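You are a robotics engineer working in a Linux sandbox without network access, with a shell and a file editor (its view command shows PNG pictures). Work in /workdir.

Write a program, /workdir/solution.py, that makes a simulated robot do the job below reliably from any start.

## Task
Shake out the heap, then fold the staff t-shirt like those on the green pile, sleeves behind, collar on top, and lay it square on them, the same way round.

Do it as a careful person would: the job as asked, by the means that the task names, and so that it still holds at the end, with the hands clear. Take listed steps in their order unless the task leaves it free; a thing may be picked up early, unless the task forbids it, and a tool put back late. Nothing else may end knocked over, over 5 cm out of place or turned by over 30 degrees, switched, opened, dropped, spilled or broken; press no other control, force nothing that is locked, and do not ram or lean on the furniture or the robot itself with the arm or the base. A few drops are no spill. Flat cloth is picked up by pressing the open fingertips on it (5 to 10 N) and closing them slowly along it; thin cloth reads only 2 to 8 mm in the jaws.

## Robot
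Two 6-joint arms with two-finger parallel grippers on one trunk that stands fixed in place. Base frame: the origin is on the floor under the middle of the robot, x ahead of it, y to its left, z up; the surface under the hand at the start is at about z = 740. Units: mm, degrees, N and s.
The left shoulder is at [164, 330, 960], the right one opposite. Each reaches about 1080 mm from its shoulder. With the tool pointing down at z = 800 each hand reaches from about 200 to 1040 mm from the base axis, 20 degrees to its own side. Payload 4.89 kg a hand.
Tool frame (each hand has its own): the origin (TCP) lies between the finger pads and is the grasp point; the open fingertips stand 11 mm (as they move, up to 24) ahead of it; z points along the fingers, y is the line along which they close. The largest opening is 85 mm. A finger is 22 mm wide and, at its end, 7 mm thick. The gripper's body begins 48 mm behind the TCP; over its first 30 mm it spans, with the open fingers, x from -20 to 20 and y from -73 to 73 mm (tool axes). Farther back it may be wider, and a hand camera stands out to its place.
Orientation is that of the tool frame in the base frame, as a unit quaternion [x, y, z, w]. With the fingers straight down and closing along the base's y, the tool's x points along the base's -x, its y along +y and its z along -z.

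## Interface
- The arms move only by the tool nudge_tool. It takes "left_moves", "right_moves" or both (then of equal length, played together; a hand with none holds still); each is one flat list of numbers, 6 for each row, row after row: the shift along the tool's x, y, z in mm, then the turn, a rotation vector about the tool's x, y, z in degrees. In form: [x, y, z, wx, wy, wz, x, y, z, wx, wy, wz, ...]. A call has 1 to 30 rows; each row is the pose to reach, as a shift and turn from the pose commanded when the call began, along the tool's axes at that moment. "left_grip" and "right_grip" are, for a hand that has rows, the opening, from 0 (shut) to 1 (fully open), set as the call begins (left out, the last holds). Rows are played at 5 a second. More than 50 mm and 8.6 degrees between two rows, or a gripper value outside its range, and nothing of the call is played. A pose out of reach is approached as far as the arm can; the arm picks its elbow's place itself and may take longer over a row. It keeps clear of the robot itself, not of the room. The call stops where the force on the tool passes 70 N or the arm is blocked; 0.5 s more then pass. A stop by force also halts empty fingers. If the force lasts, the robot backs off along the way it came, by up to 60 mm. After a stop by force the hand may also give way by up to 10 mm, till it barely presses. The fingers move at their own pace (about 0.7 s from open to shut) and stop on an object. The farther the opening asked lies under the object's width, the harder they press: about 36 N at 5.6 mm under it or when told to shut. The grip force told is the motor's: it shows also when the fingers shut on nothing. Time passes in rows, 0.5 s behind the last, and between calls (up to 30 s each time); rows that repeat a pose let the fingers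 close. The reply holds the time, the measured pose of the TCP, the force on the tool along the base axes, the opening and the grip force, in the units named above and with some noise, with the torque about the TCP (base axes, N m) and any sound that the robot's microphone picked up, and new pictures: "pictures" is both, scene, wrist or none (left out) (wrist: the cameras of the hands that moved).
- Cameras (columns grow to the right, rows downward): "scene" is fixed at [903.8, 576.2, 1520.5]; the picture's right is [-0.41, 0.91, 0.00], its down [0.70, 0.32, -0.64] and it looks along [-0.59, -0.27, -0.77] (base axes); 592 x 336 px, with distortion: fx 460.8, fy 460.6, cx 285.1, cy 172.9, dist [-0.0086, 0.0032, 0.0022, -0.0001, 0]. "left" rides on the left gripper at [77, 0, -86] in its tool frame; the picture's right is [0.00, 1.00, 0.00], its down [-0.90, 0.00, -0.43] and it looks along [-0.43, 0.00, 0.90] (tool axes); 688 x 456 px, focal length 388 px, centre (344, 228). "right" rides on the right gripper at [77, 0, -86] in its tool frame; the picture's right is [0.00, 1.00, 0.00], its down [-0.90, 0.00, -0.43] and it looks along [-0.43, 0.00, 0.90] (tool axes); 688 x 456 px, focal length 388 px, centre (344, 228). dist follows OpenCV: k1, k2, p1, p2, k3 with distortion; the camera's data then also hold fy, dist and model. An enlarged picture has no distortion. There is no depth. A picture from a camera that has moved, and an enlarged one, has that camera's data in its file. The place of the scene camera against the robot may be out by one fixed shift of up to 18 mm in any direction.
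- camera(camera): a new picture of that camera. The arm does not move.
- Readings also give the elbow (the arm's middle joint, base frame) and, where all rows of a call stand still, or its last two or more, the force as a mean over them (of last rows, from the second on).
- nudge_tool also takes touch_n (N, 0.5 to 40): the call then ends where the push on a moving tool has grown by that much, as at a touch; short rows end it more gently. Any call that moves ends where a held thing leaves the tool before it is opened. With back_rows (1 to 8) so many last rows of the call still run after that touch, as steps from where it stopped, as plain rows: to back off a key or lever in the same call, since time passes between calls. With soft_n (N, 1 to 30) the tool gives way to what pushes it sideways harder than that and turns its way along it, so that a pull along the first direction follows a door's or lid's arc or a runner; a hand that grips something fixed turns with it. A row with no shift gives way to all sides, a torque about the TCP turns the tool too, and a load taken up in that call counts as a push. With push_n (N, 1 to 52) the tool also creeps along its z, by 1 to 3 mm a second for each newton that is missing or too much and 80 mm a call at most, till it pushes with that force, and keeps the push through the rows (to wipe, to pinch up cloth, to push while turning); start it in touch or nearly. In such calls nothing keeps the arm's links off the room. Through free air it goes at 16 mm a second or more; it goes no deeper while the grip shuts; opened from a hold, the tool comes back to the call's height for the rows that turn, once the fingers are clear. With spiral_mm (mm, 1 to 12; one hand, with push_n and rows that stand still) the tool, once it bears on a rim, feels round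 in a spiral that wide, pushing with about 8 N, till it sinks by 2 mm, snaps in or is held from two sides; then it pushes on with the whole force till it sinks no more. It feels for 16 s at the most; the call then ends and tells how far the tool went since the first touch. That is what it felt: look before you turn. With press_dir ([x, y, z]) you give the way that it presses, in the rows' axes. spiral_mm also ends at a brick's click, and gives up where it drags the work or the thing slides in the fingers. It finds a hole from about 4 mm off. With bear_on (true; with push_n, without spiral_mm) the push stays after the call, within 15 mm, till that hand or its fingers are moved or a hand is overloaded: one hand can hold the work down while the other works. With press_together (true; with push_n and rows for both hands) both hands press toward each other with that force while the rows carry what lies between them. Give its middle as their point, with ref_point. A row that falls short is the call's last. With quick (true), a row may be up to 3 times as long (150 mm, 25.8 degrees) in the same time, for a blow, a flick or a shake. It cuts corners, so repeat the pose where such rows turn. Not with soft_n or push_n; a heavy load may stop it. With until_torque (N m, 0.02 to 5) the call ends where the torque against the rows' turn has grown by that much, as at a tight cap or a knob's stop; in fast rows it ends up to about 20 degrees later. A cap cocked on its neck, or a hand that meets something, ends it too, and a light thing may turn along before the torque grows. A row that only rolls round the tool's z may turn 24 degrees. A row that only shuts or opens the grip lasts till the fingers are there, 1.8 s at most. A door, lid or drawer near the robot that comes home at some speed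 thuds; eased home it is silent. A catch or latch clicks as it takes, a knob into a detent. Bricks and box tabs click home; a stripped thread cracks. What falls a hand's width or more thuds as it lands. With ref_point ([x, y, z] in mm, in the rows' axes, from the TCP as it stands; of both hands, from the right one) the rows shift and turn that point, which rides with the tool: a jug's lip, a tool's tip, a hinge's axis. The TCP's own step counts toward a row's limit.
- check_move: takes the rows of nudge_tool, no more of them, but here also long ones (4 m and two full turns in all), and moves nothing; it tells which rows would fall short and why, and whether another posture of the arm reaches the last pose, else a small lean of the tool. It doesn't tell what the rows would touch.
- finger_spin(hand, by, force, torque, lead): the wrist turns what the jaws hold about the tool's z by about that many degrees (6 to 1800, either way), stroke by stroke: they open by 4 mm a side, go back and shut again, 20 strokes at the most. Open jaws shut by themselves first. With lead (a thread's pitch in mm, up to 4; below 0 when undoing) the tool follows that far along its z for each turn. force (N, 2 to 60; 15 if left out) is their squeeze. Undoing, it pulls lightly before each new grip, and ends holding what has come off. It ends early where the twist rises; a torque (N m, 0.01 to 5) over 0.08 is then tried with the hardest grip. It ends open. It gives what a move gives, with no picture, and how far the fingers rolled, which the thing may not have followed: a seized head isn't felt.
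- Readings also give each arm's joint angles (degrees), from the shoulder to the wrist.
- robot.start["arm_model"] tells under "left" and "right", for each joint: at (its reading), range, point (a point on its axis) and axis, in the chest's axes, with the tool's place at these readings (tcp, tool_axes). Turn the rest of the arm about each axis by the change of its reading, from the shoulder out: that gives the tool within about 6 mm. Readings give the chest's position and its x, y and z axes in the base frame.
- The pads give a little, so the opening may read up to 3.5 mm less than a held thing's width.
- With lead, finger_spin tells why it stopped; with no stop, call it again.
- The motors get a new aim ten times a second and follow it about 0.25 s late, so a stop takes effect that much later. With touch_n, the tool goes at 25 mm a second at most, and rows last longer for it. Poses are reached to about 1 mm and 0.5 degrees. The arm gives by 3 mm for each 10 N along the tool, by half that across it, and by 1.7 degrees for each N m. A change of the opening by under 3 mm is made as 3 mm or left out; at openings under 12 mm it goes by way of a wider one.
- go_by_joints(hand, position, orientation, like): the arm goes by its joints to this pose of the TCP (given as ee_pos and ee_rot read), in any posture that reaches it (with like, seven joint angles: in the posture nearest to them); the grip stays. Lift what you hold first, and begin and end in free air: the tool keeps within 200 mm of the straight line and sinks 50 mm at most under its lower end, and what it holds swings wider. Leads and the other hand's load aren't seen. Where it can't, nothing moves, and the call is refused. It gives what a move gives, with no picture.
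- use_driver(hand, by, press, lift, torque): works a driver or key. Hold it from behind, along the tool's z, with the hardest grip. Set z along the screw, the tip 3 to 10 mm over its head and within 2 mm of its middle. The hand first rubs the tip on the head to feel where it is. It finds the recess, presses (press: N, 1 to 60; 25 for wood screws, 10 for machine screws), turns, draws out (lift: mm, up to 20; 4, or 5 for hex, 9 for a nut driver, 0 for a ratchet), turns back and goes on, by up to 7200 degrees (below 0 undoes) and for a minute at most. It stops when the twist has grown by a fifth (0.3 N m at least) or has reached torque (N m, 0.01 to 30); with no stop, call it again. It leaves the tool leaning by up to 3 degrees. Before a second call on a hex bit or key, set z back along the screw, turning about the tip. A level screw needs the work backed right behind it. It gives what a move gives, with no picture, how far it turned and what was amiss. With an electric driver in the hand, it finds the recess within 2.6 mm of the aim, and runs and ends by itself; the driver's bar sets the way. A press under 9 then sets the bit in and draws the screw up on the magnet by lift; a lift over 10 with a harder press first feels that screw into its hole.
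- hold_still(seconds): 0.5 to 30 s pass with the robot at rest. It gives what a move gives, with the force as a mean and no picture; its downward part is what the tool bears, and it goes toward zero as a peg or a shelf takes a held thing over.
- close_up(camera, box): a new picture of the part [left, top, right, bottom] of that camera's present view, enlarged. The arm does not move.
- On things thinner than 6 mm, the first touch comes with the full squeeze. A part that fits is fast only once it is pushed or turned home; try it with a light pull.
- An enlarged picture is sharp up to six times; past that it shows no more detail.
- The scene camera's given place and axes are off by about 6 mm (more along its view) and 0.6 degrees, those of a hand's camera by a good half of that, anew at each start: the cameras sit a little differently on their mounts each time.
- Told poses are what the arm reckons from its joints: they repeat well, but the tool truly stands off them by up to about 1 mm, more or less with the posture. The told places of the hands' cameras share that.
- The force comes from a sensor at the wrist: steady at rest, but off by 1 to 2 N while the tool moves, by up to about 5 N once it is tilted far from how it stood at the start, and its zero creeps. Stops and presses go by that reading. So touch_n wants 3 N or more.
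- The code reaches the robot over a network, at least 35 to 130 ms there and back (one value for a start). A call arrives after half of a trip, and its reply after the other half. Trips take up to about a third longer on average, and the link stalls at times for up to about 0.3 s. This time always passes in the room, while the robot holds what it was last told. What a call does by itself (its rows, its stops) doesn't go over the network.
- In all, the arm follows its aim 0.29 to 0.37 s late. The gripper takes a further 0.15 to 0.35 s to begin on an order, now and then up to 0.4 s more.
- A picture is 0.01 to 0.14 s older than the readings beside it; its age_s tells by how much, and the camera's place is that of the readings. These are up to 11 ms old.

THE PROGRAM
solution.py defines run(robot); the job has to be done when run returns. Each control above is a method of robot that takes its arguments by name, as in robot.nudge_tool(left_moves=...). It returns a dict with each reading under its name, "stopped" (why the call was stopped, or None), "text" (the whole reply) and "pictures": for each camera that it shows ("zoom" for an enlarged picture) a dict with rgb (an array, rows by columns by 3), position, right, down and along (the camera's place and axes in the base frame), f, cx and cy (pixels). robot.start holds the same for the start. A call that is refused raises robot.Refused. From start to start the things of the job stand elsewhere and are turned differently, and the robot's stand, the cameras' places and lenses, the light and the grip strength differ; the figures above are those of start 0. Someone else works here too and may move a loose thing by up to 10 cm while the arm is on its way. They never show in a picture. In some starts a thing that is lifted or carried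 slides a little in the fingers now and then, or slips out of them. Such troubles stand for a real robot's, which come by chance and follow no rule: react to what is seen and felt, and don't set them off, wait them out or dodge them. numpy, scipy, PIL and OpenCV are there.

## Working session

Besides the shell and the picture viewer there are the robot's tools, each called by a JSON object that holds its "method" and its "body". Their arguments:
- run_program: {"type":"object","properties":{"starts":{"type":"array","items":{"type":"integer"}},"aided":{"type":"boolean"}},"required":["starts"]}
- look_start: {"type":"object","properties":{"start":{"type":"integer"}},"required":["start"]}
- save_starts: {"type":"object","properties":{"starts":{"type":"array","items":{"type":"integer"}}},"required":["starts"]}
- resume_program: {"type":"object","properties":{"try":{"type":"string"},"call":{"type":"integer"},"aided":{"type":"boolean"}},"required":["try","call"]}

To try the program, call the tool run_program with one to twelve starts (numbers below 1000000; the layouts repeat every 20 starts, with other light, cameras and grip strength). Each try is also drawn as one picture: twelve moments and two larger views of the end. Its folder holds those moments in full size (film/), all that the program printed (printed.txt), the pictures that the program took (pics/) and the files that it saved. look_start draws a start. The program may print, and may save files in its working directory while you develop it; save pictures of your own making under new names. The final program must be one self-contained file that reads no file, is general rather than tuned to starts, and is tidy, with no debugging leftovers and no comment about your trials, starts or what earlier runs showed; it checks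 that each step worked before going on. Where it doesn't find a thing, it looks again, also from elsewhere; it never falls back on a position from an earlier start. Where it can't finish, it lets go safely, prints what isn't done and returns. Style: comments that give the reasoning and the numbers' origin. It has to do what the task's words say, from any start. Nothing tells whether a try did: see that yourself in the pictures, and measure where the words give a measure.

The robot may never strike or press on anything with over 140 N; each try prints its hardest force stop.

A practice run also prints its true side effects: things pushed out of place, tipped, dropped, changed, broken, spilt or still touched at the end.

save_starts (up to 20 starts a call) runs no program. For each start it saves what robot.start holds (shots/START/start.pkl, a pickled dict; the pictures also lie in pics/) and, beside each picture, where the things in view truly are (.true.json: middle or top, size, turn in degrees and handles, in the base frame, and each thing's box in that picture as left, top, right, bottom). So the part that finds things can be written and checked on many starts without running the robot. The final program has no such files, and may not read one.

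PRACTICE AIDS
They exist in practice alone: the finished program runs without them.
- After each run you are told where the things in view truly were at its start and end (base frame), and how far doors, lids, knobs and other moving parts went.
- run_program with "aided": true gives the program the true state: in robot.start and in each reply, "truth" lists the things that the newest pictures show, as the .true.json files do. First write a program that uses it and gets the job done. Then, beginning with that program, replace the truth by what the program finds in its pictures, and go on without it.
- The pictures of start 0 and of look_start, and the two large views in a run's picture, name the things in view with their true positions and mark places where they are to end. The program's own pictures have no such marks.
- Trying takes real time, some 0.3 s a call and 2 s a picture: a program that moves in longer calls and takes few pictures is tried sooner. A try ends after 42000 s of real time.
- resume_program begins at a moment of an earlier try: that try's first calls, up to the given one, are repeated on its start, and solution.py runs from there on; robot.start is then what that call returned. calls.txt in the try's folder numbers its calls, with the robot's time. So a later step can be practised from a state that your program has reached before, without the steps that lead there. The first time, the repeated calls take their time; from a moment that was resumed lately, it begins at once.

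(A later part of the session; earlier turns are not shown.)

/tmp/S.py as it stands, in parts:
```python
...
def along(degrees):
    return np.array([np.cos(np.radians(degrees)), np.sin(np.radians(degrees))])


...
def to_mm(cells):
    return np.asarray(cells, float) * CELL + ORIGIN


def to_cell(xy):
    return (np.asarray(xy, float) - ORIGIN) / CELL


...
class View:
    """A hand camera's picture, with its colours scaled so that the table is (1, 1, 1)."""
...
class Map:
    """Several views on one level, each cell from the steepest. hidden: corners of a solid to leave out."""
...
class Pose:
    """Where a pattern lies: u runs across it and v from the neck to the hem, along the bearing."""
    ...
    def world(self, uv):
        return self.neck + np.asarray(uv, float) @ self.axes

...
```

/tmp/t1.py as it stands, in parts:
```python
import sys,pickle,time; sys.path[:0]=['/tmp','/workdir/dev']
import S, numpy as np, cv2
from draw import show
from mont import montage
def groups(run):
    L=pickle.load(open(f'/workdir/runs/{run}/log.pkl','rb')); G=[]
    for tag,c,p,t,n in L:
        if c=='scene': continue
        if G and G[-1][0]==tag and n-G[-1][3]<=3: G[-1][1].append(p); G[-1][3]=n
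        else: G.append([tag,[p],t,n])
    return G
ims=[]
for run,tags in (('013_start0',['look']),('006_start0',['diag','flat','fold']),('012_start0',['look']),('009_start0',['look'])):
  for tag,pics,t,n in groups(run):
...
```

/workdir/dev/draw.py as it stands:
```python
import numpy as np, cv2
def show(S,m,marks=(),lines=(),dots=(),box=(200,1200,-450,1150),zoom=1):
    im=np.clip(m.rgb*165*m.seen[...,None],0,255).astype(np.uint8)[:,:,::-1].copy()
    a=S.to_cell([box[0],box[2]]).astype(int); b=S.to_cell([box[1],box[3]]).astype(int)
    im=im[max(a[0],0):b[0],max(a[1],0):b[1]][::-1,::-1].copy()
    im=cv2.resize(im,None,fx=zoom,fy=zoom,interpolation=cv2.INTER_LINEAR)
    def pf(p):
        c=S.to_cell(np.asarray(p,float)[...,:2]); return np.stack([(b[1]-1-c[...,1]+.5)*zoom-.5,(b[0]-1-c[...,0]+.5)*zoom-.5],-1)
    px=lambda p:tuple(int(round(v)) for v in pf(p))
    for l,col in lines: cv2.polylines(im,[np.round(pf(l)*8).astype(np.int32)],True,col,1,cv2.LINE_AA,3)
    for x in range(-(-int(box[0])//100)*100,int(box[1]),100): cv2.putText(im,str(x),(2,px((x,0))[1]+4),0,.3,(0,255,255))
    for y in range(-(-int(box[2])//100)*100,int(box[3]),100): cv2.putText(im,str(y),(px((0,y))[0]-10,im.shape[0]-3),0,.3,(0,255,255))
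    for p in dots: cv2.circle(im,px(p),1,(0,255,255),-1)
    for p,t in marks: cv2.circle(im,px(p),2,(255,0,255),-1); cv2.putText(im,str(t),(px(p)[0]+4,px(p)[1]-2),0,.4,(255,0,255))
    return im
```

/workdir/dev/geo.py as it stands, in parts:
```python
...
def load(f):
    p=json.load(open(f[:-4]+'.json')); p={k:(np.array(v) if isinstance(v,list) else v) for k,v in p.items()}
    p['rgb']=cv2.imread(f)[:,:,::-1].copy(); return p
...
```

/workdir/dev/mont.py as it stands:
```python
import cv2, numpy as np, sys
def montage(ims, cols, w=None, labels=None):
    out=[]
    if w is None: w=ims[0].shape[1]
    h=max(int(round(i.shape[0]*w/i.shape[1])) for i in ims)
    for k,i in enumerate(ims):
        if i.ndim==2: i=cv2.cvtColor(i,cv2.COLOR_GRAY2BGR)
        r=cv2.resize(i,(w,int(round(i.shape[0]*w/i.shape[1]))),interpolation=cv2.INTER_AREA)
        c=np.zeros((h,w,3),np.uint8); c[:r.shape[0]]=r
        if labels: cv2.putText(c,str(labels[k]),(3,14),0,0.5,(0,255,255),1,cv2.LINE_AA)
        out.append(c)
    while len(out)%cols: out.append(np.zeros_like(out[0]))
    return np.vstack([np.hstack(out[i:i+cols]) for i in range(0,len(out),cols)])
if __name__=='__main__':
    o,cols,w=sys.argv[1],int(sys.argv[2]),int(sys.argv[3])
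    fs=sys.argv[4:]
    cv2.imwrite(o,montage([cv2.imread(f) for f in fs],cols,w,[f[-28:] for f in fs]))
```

View /tmp/m.png

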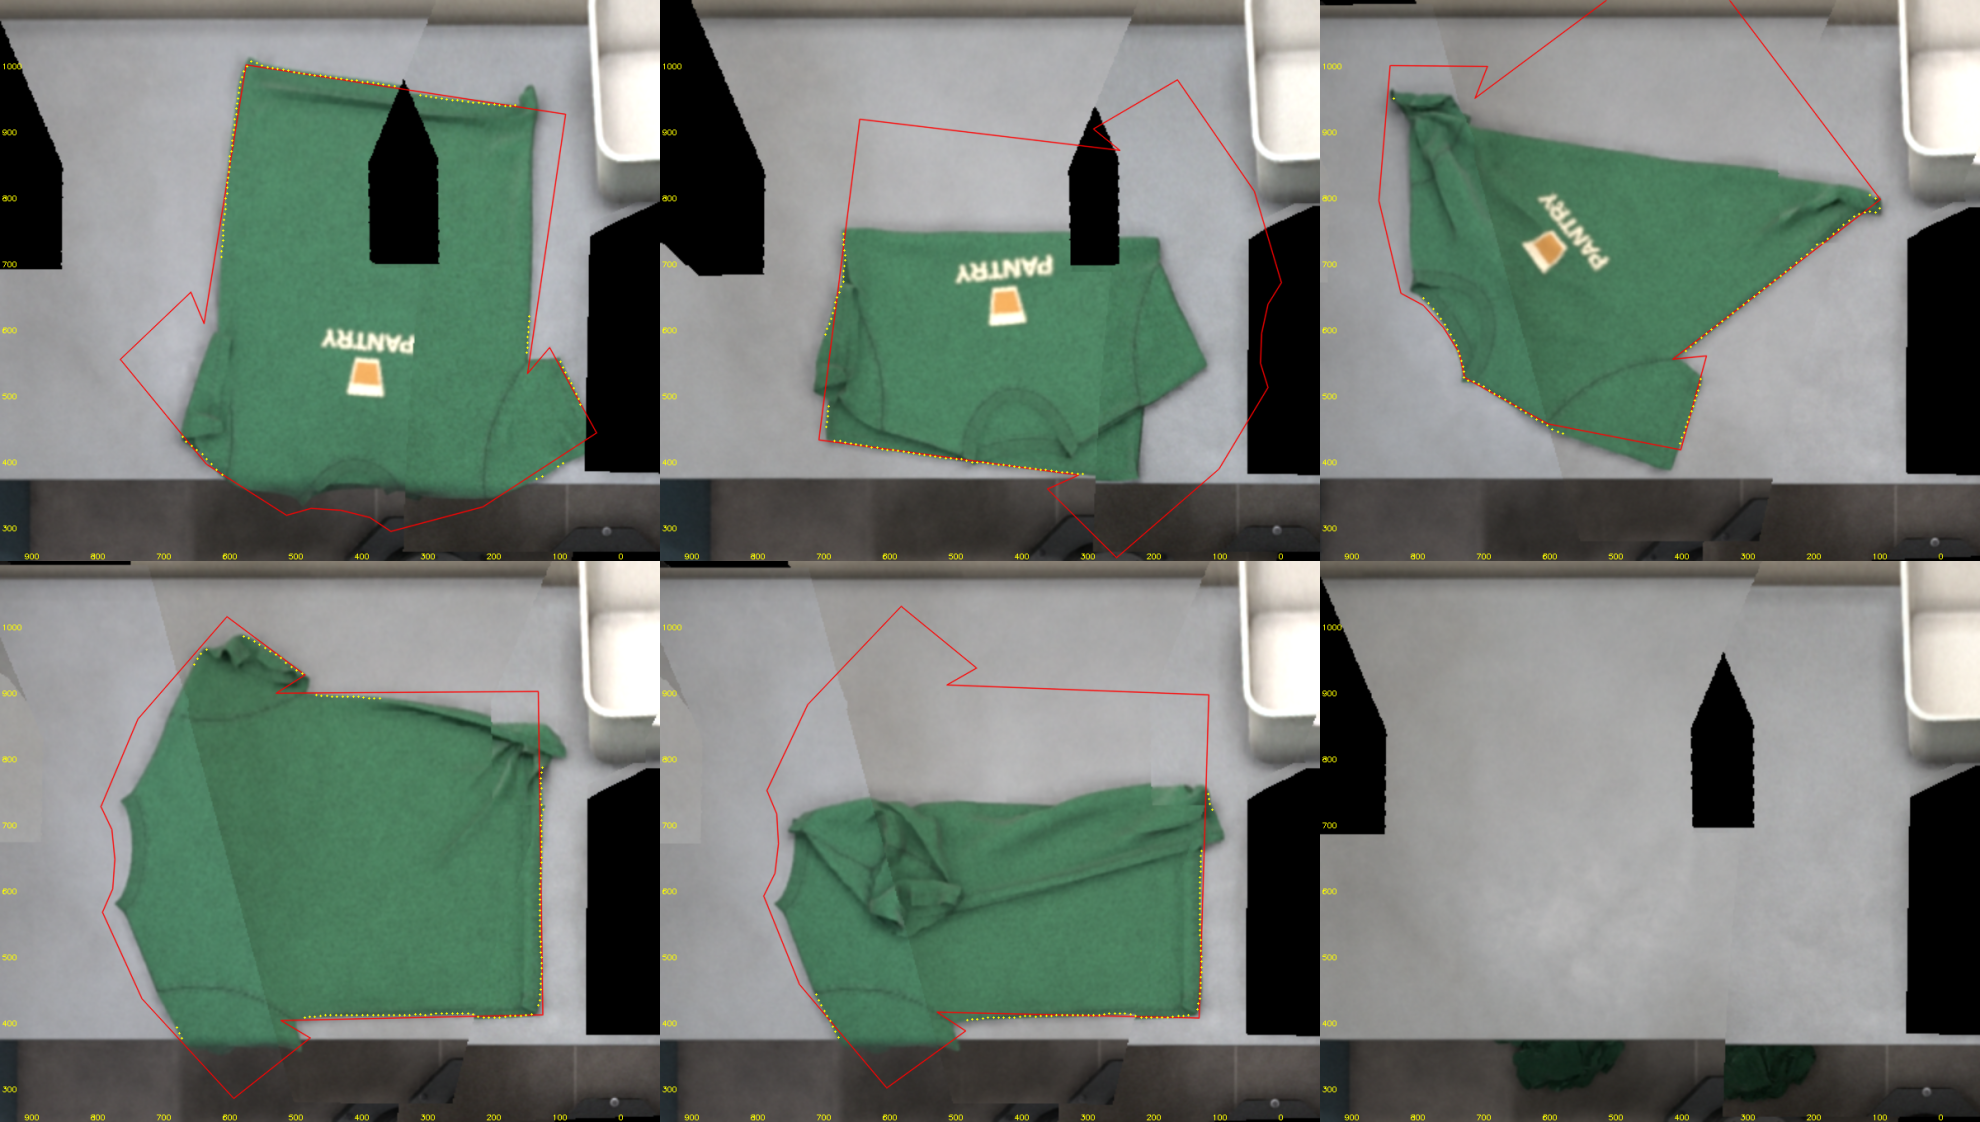

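```bash
cd /workdir; cat > /tmp/t2.py <<'E'
import sys,pickle,time; sys.path[:0]=['/tmp','/workdir/dev']
import S, numpy as np, cv2
from mont import montage
exec(open('/tmp/t1.py').read().split('ims=[]')[0].split('from mont import montage')[1])
def own_img(m,ps):
    U,V=np.meshgrid(np.arange(-420,420.),np.arange(-40,720.))
    c=S.to_cell(ps.world(np.stack([U,V],-1))).astype(np.float32)
    im=np.clip(cv2.remap(m.rgb,c[...,1],c[...,0],cv2.INTER_CUBIC)*200,0,255).astype(np.uint8)[:,:,::-1].copy()
    for u in range(-400,420,50):
        for v in range(0,720,50): cv2.circle(im,(u+420,v+40),1,(0,0,255),-1)
        cv2.putText(im,str(u),(u+408,12),0,.35,(0,255,255))
    for v in range(0,720,50): cv2.putText(im,str(v),(0,v+44),0,.35,(0,255,255))
    return im
G=[g for g in groups('013_start0') if g[0]=='look']; H={g[0]:g for g in groups('006_start0')}
ims=[]
for pics,ps in ((G[0][1],S.Pose((312,412),-4)),(G[1][1],S.Pose((403,405),4)),(H['diag'][1],S.Pose((590,776),308)),(H['flat'][1][::2],S.Pose((660,768),270))):
    m=S.Map([S.View(p) for p in pics],744); ims.append(own_img(m,ps))
    o=m.rgb[m.orange&(S.to_mm(np.indices(S.GRID).transpose(1,2,0))[...,1]>60)]
    if len(o): print(np.percentile((o[:,0]-o[:,2])/o.sum(1),[10,50,90]),o.mean(0))
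cv2.imwrite('/tmp/m.png',montage(ims,2))
E
python /tmp/t2.py
```

```text
[0.2240366  0.27495328 0.280963  ] [1.4957861 1.1025378 0.6442865]
[0.22561608 0.27870481 0.28591836] [1.5035119 1.103862  0.6371141]
[0.22613782 0.28765759 0.29722732] [1.287156   0.93628126 0.5349842 ]
```

View /tmp/m.png

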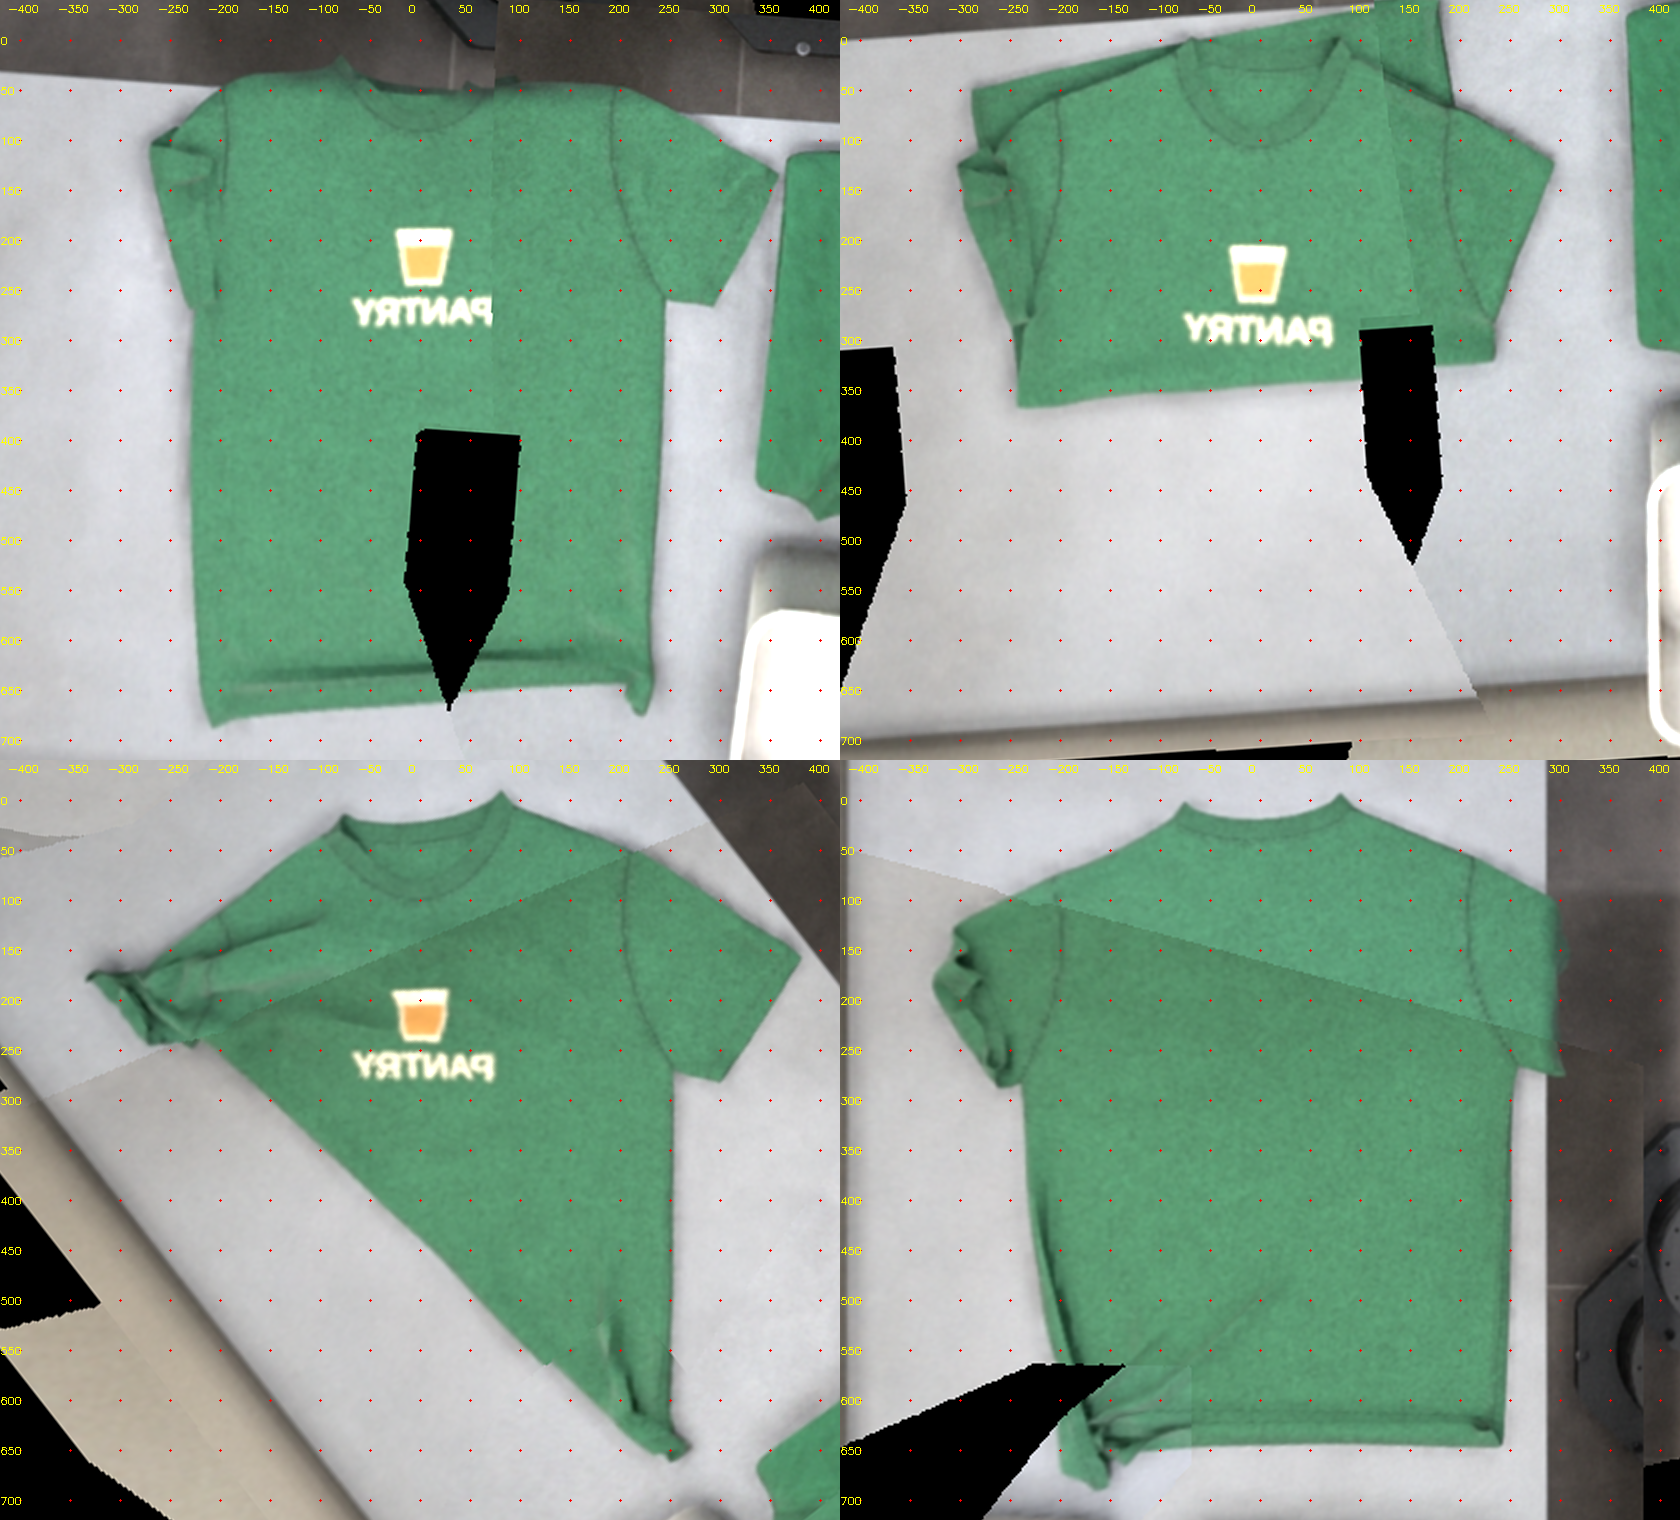

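```bash
cd /workdir; cat > /tmp/t3.py <<'E'
import sys,pickle,time; sys.path[:0]=['/tmp','/workdir/dev']
import S, numpy as np, cv2
from mont import montage
exec(open('/tmp/t1.py').read().split('ims=[]')[0].split('from mont import montage')[1])
def own_img(m,ps):
    U,V=np.meshgrid(np.arange(200,-200.,-.8),np.arange(-40,420.,.8))
    c=S.to_cell(ps.world(np.stack([U,V],-1))).astype(np.float32)
    im=np.clip(cv2.remap(m.rgb,c[...,1],c[...,0],cv2.INTER_CUBIC)*180,0,255).astype(np.uint8)[:,:,::-1].copy()
    px=lambda u,v:(int((200-u)/.8),int((v+40)/.8))
    cv2.rectangle(im,px(143,0),px(-143,372),(0,0,255),1)
    for u in range(-150,200,50):
        for v in range(0,420,50): cv2.circle(im,px(u,v),1,(0,0,255),-1)
    return im
ims=[]
for s in (0,1,2,4,6,7,12,14):
    L=pickle.load(open(f'/workdir/runs/006_start{s}/log.pkl','rb'))
    e=[e for e in L if e[0]=='survey' and e[1]=='right'][0]
    T=[t for t in e[3] if 'folded' in t['name']]; print(s,[(t['centre'],t['yaw'],t['size'],t['foot_top_z']) for t in T],[(t['centre'],t['size'],t['yaw']) for t in e[3] if 'tub' in t['name']])
    t=max(T,key=lambda t:t['centre'][2]); way=t['yaw']-90; ps=S.Pose(np.array(t['centre'][:2])-186*S.along(way),way)
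    ims.append(own_img(S.Map([S.View(e[2])],777),ps))
cv2.imwrite('/tmp/m.png',montage(ims,4))
E
python /tmp/t3.py
```

```text
0 [] []Traceback (most recent call last):
  File "/tmp/t3.py", line 19, in <module>
    t=max(T,key=lambda t:t['centre'][2]); way=t['yaw']-90; ps=S.Pose(np.array(t['centre'][:2])-186*S.along(way),way)
ValueError: max() iterable argument is empty
```

View /tmp/m.png

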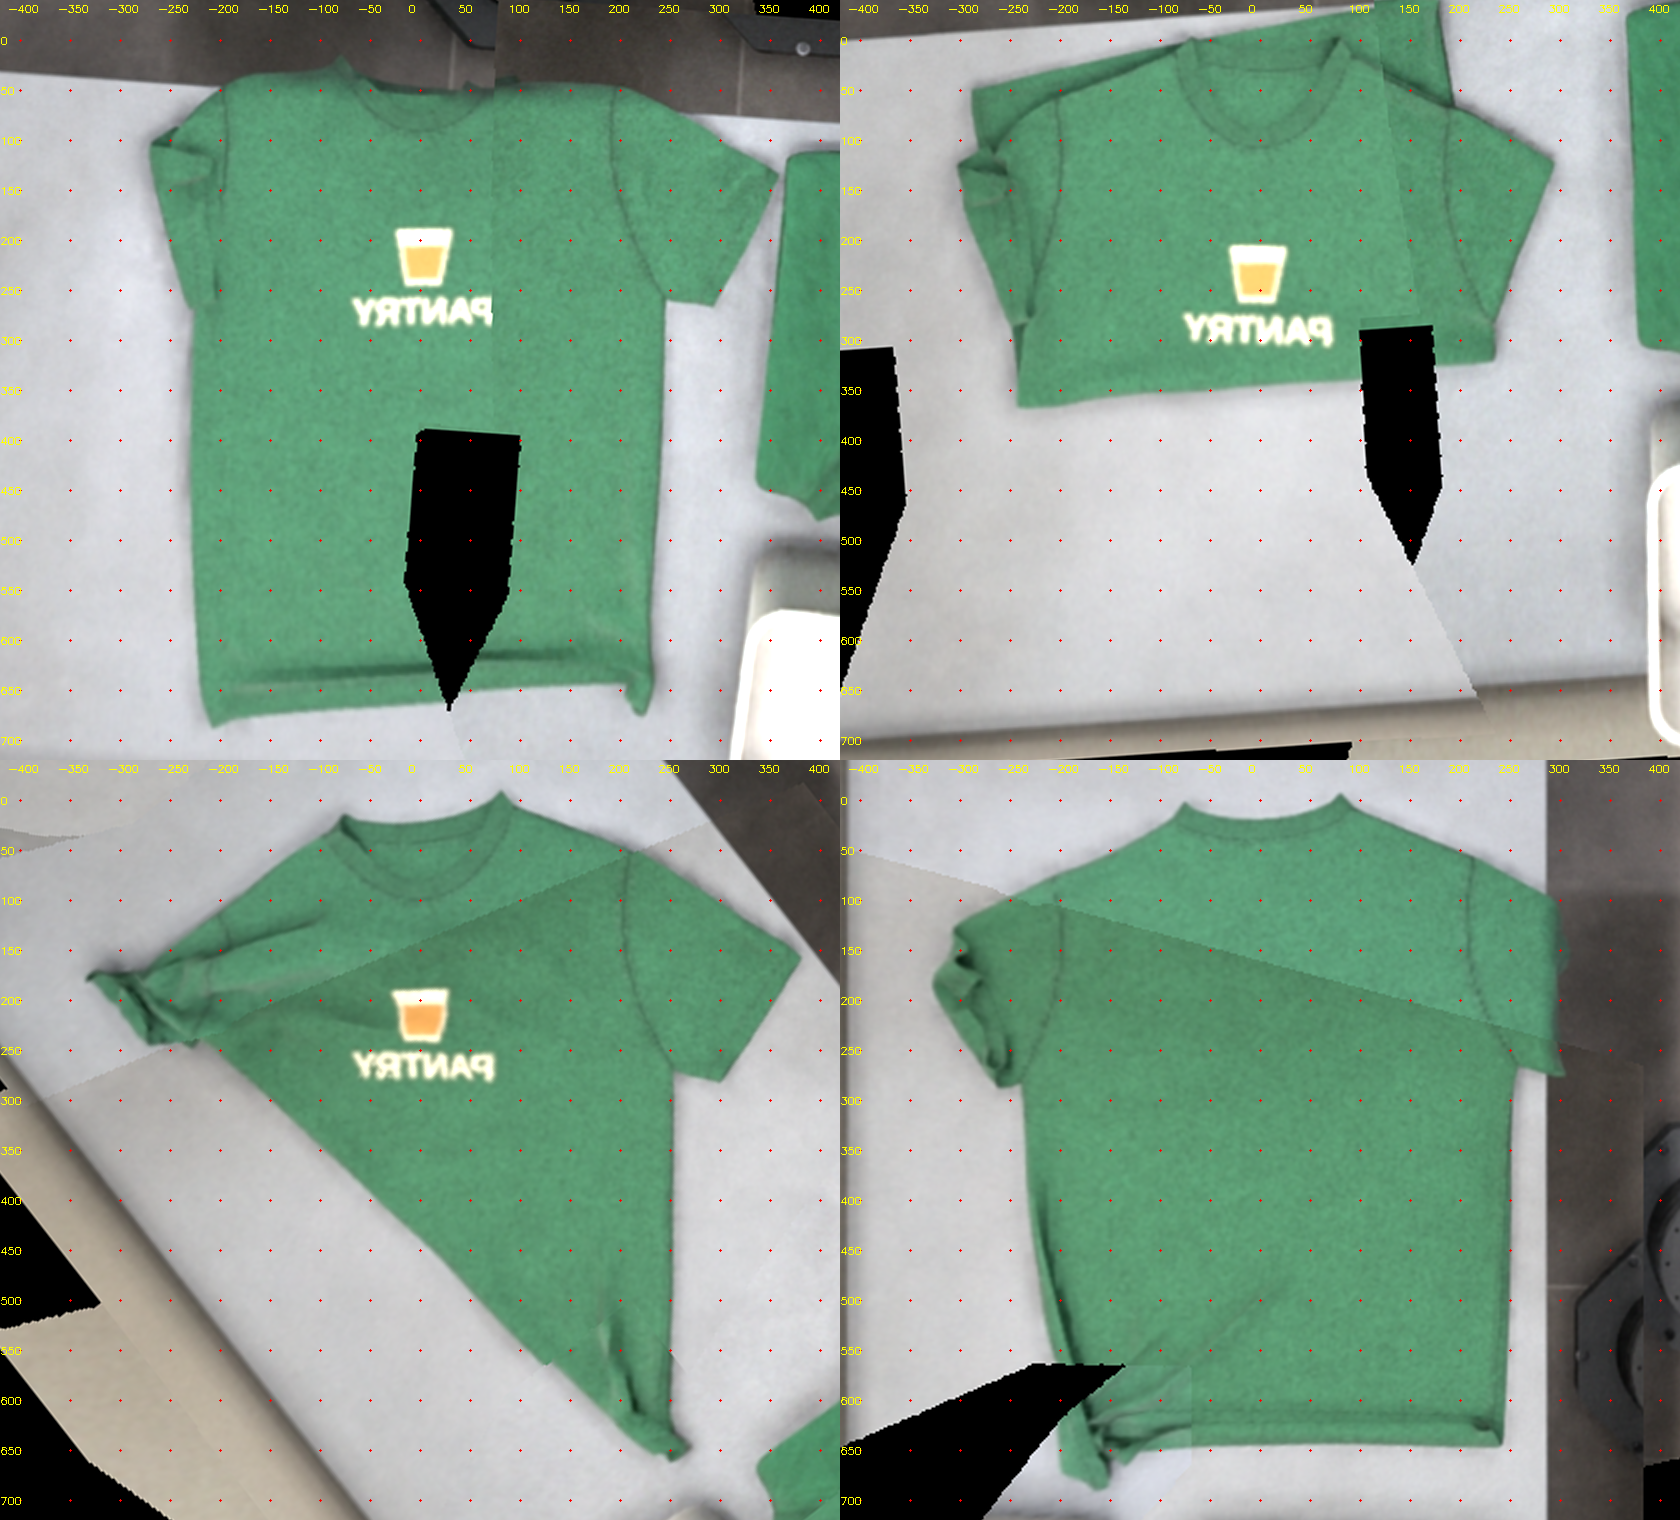

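```bash
cd /workdir; python - <<'E'
import pickle,json,glob
for s in (0,1,2,4,6,7,12,14):
    L=pickle.load(open(f'/workdir/runs/006_start{s}/log.pkl','rb'))
    seen={}
    for e in L:
        for t in e[3] or []:
            if 'staff' not in t['name']: seen.setdefault((t['name'],tuple(t['centre']),tuple(t['size']),t['yaw'],tuple(t.get('foot_top_z',()))),[]).append(e[0]+e[1][0])
    print(s)
    for k,v in seen.items(): print('   ',k,v[:3],len(v))
E
```

```text
0
1
2
4
6
7
12
14
```

```bash
cd /workdir; python - <<'E'
import pickle,json,glob
L=pickle.load(open(f'/workdir/runs/006_start0/log.pkl','rb'))
print([(e[0],e[1],[t['name'] for t in e[3] or []]) for e in L][:8])
for s in (0,1,2,4,6,7,12,13,14,15):
    seen={}
    for f in glob.glob(f'shots/{s}/pics/*.true.json'):
        for t in json.load(open(f)):
            if 'staff' not in t['name']: seen.setdefault((t['name'],tuple(t['centre']),tuple(t['size']),t['yaw'],tuple(t.get('foot_top_z',()))),[]).append(f[-15:-10])
    print(s)
    for k,v in seen.items(): print('   ',k,v)
E
```

```text
[('survey', 'left', ['green staff t-shirt']), ('survey', 'right', ['green staff t-shirt']), ('heap', 'left', ['green staff t-shirt']), ('heap', 'right', ['green staff t-shirt']), ('heap', 'left', ['green staff t-shirt']), ('lift', 'left', ['green staff t-shirt']), ('lift', 'scene', ['green staff t-shirt']), ('tail', 'right', ['green staff t-shirt'])]Traceback (most recent call last):
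  File "<stdin>", line 8, in <module>
TypeError: string indices must be integers, not 'str'
```

```bash
cd /workdir; python - <<'E'
import pickle,json,glob
for s in range(20):
    seen={}
    for f in glob.glob(f'shots/{s}/pics/*.true.json'):
        for t in json.load(open(f))['things']:
            if 'staff' not in t['name']: seen.setdefault((t['name'][:8],tuple(t['centre']),tuple(t['size']),t['yaw'],tuple(t.get('foot_top_z',()))),[]).append(f[-15:-10])
    print(s,[k[1:] for k in seen])
E
cat > /tmp/t3.py <<'E'
import sys,pickle,time,json,glob; sys.path[:0]=['/tmp','/workdir/dev']
import S, numpy as np, cv2
from mont import montage
def own_img(m,ps):
    U,V=np.meshgrid(np.arange(200,-200.,-.8),np.arange(-40,420.,.8))
    c=S.to_cell(ps.world(np.stack([U,V],-1))).astype(np.float32)
    im=np.clip(cv2.remap(m.rgb,c[...,1],c[...,0],cv2.INTER_CUBIC)*180,0,255).astype(np.uint8)[:,:,::-1].copy()
    px=lambda u,v:(int((200-u)/.8),int((v+40)/.8))
    cv2.rectangle(im,px(143,0),px(-143,372),(0,0,255),1)
    for u in range(-150,200,50):
        for v in range(0,420,50): cv2.circle(im,px(u,v),1,(0,0,255),-1)
    return im
ims=[]
for s in (0,1,2,4,6,7,12,14):
    L=pickle.load(open(f'/workdir/runs/006_start{s}/log.pkl','rb'))
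    e=[e for e in L if e[0]=='survey' and e[1]=='right'][0]
    T=[t for f in glob.glob(f'shots/{s}/pics/*.true.json') for t in json.load(open(f))['things'] if 'folded' in t['name']]
    t=max(T,key=lambda t:t['centre'][2]); way=t['yaw']-90; ps=S.Pose(np.array(t['centre'][:2])-186*S.along(way),way)
    ims.append(own_img(S.Map([S.View(e[2])],777),ps))
cv2.imwrite('/tmp/m.png',montage(ims,4))
E
python /tmp/t3.py
```

```text
0 [((585.0, -94.0, 769.0), (286.0, 372.0, 20.0), -89.0, (760.0, 779.0)), ((591.0, -102.0, 749.0), (286.0, 372.0, 20.0), -91.0, (736.0, 762.0))]
1 [((634.0, -147.0, 769.0), (286.0, 372.0, 20.0), -89.0, (760.0, 779.0)), ((640.0, -155.0, 749.0), (286.0, 372.0, 20.0), -92.0, (736.0, 762.0))]
2 [((589.0, -164.0, 769.0), (286.0, 372.0, 20.0), -89.0, (760.0, 779.0)), ((596.0, -171.0, 749.0), (286.0, 372.0, 20.0), -91.0, (736.0, 762.0))]
3 [((585.0, -94.0, 769.0), (286.0, 372.0, 20.0), -89.0, (760.0, 779.0)), ((591.0, -102.0, 749.0), (286.0, 372.0, 20.0), -91.0, (736.0, 762.0))]
4 [((542.0, -116.0, 769.0), (286.0, 372.0, 20.0), -87.0, (760.0, 779.0)), ((547.0, -120.0, 749.0), (286.0, 372.0, 20.0), -89.0, (736.0, 762.0))]
5 [((572.0, -94.0, 769.0), (286.0, 372.0, 20.0), -89.0, (760.0, 779.0)), ((578.0, -101.0, 749.0), (286.0, 372.0, 20.0), -92.0, (736.0, 762.0))]
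6 [((685.0, -125.0, 769.0), (286.0, 372.0, 20.0), -90.0, (760.0, 779.0))]
7 [((491.0, -224.0, 769.0), (286.0, 372.0, 20.0), -88.0, (760.0, 779.0)), ((497.0, -230.0, 749.0), (286.0, 372.0, 20.0), -91.0, (736.0, 762.0))]
8 [((592.0, -142.0, 769.0), (286.0, 372.0, 20.0), -90.0, (760.0, 779.0)), ((598.0, -151.0, 749.0), (286.0, 372.0, 20.0), -93.0, (736.0, 762.0))]
9 [((523.0, -141.0, 769.0), (286.0, 372.0, 20.0), -89.0, (760.0, 779.0)), ((530.0, -149.0, 749.0), (286.0, 372.0, 20.0), -92.0, (736.0, 762.0))]
10 [((582.0, -100.0, 769.0), (286.0, 372.0, 20.0), -85.0, (760.0, 779.0)), ((587.0, -103.0, 749.0), (286.0, 372.0, 20.0), -88.0, (736.0, 762.0))]
11 [((530.0, -134.0, 769.0), (286.0, 372.0, 20.0), -85.0, (760.0, 779.0)), ((535.0, -137.0, 749.0), (286.0, 372.0, 20.0), -88.0, (736.0, 762.0))]
12 [((585.0, -107.0, 769.0), (286.0, 372.0, 20.0), -88.0, (760.0, 779.0)), ((591.0, -114.0, 749.0), (286.0, 372.0, 20.0), -91.0, (736.0, 762.0))]
13 [((675.0, -89.0, 769.0), (286.0, 372.0, 20.0), -89.0, (760.0, 779.0)), ((682.0, -96.0, 749.0), (286.0, 372.0, 20.0), -91.0, (736.0, 762.0))]
14 [((578.0, 34.0, 769.0), (286.0, 372.0, 20.0), -89.0, (760.0, 779.0)), ((584.0, 27.0, 749.0), (286.0, 372.0, 20.0), -92.0, (736.0, 762.0))]
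15 [((480.0, -131.0, 769.0), (286.0, 372.0, 20.0), -87.0, (760.0, 779.0)), ((485.0, -136.0, 749.0), (286.0, 372.0, 20.0), -90.0, (736.0, 762.0)), ((820.0, -120.0, 790.0), (300.0, 230.0, 100.0), -91.0, (740.0, 840.0))]
16 [((591.0, -111.0, 769.0), (286.0, 372.0, 20.0), -90.0, (760.0, 779.0)), ((597.0, -119.0, 749.0), (286.0, 372.0, 20.0), -93.0, (736.0, 762.0))]
17 [((579.0, -103.0, 769.0), (286.0, 372.0, 20.0), -86.0, (760.0, 779.0)), ((584.0, -108.0, 749.0), (286.0, 372.0, 20.0), -89.0, (736.0, 762.0))]
18 [((632.0, -124.0, 769.0), (286.0, 372.0, 20.0), -85.0, (760.0, 779.0)), ((637.0, -127.0, 749.0), (286.0, 372.0, 20.0), -88.0, (736.0, 762.0))]
19 [((527.0, -170.0, 769.0), (286.0, 372.0, 20.0), -89.0, (760.0, 779.0)), ((533.0, -178.0, 749.0), (286.0, 372.0, 20.0), -92.0, (736.0, 762.0))]
```

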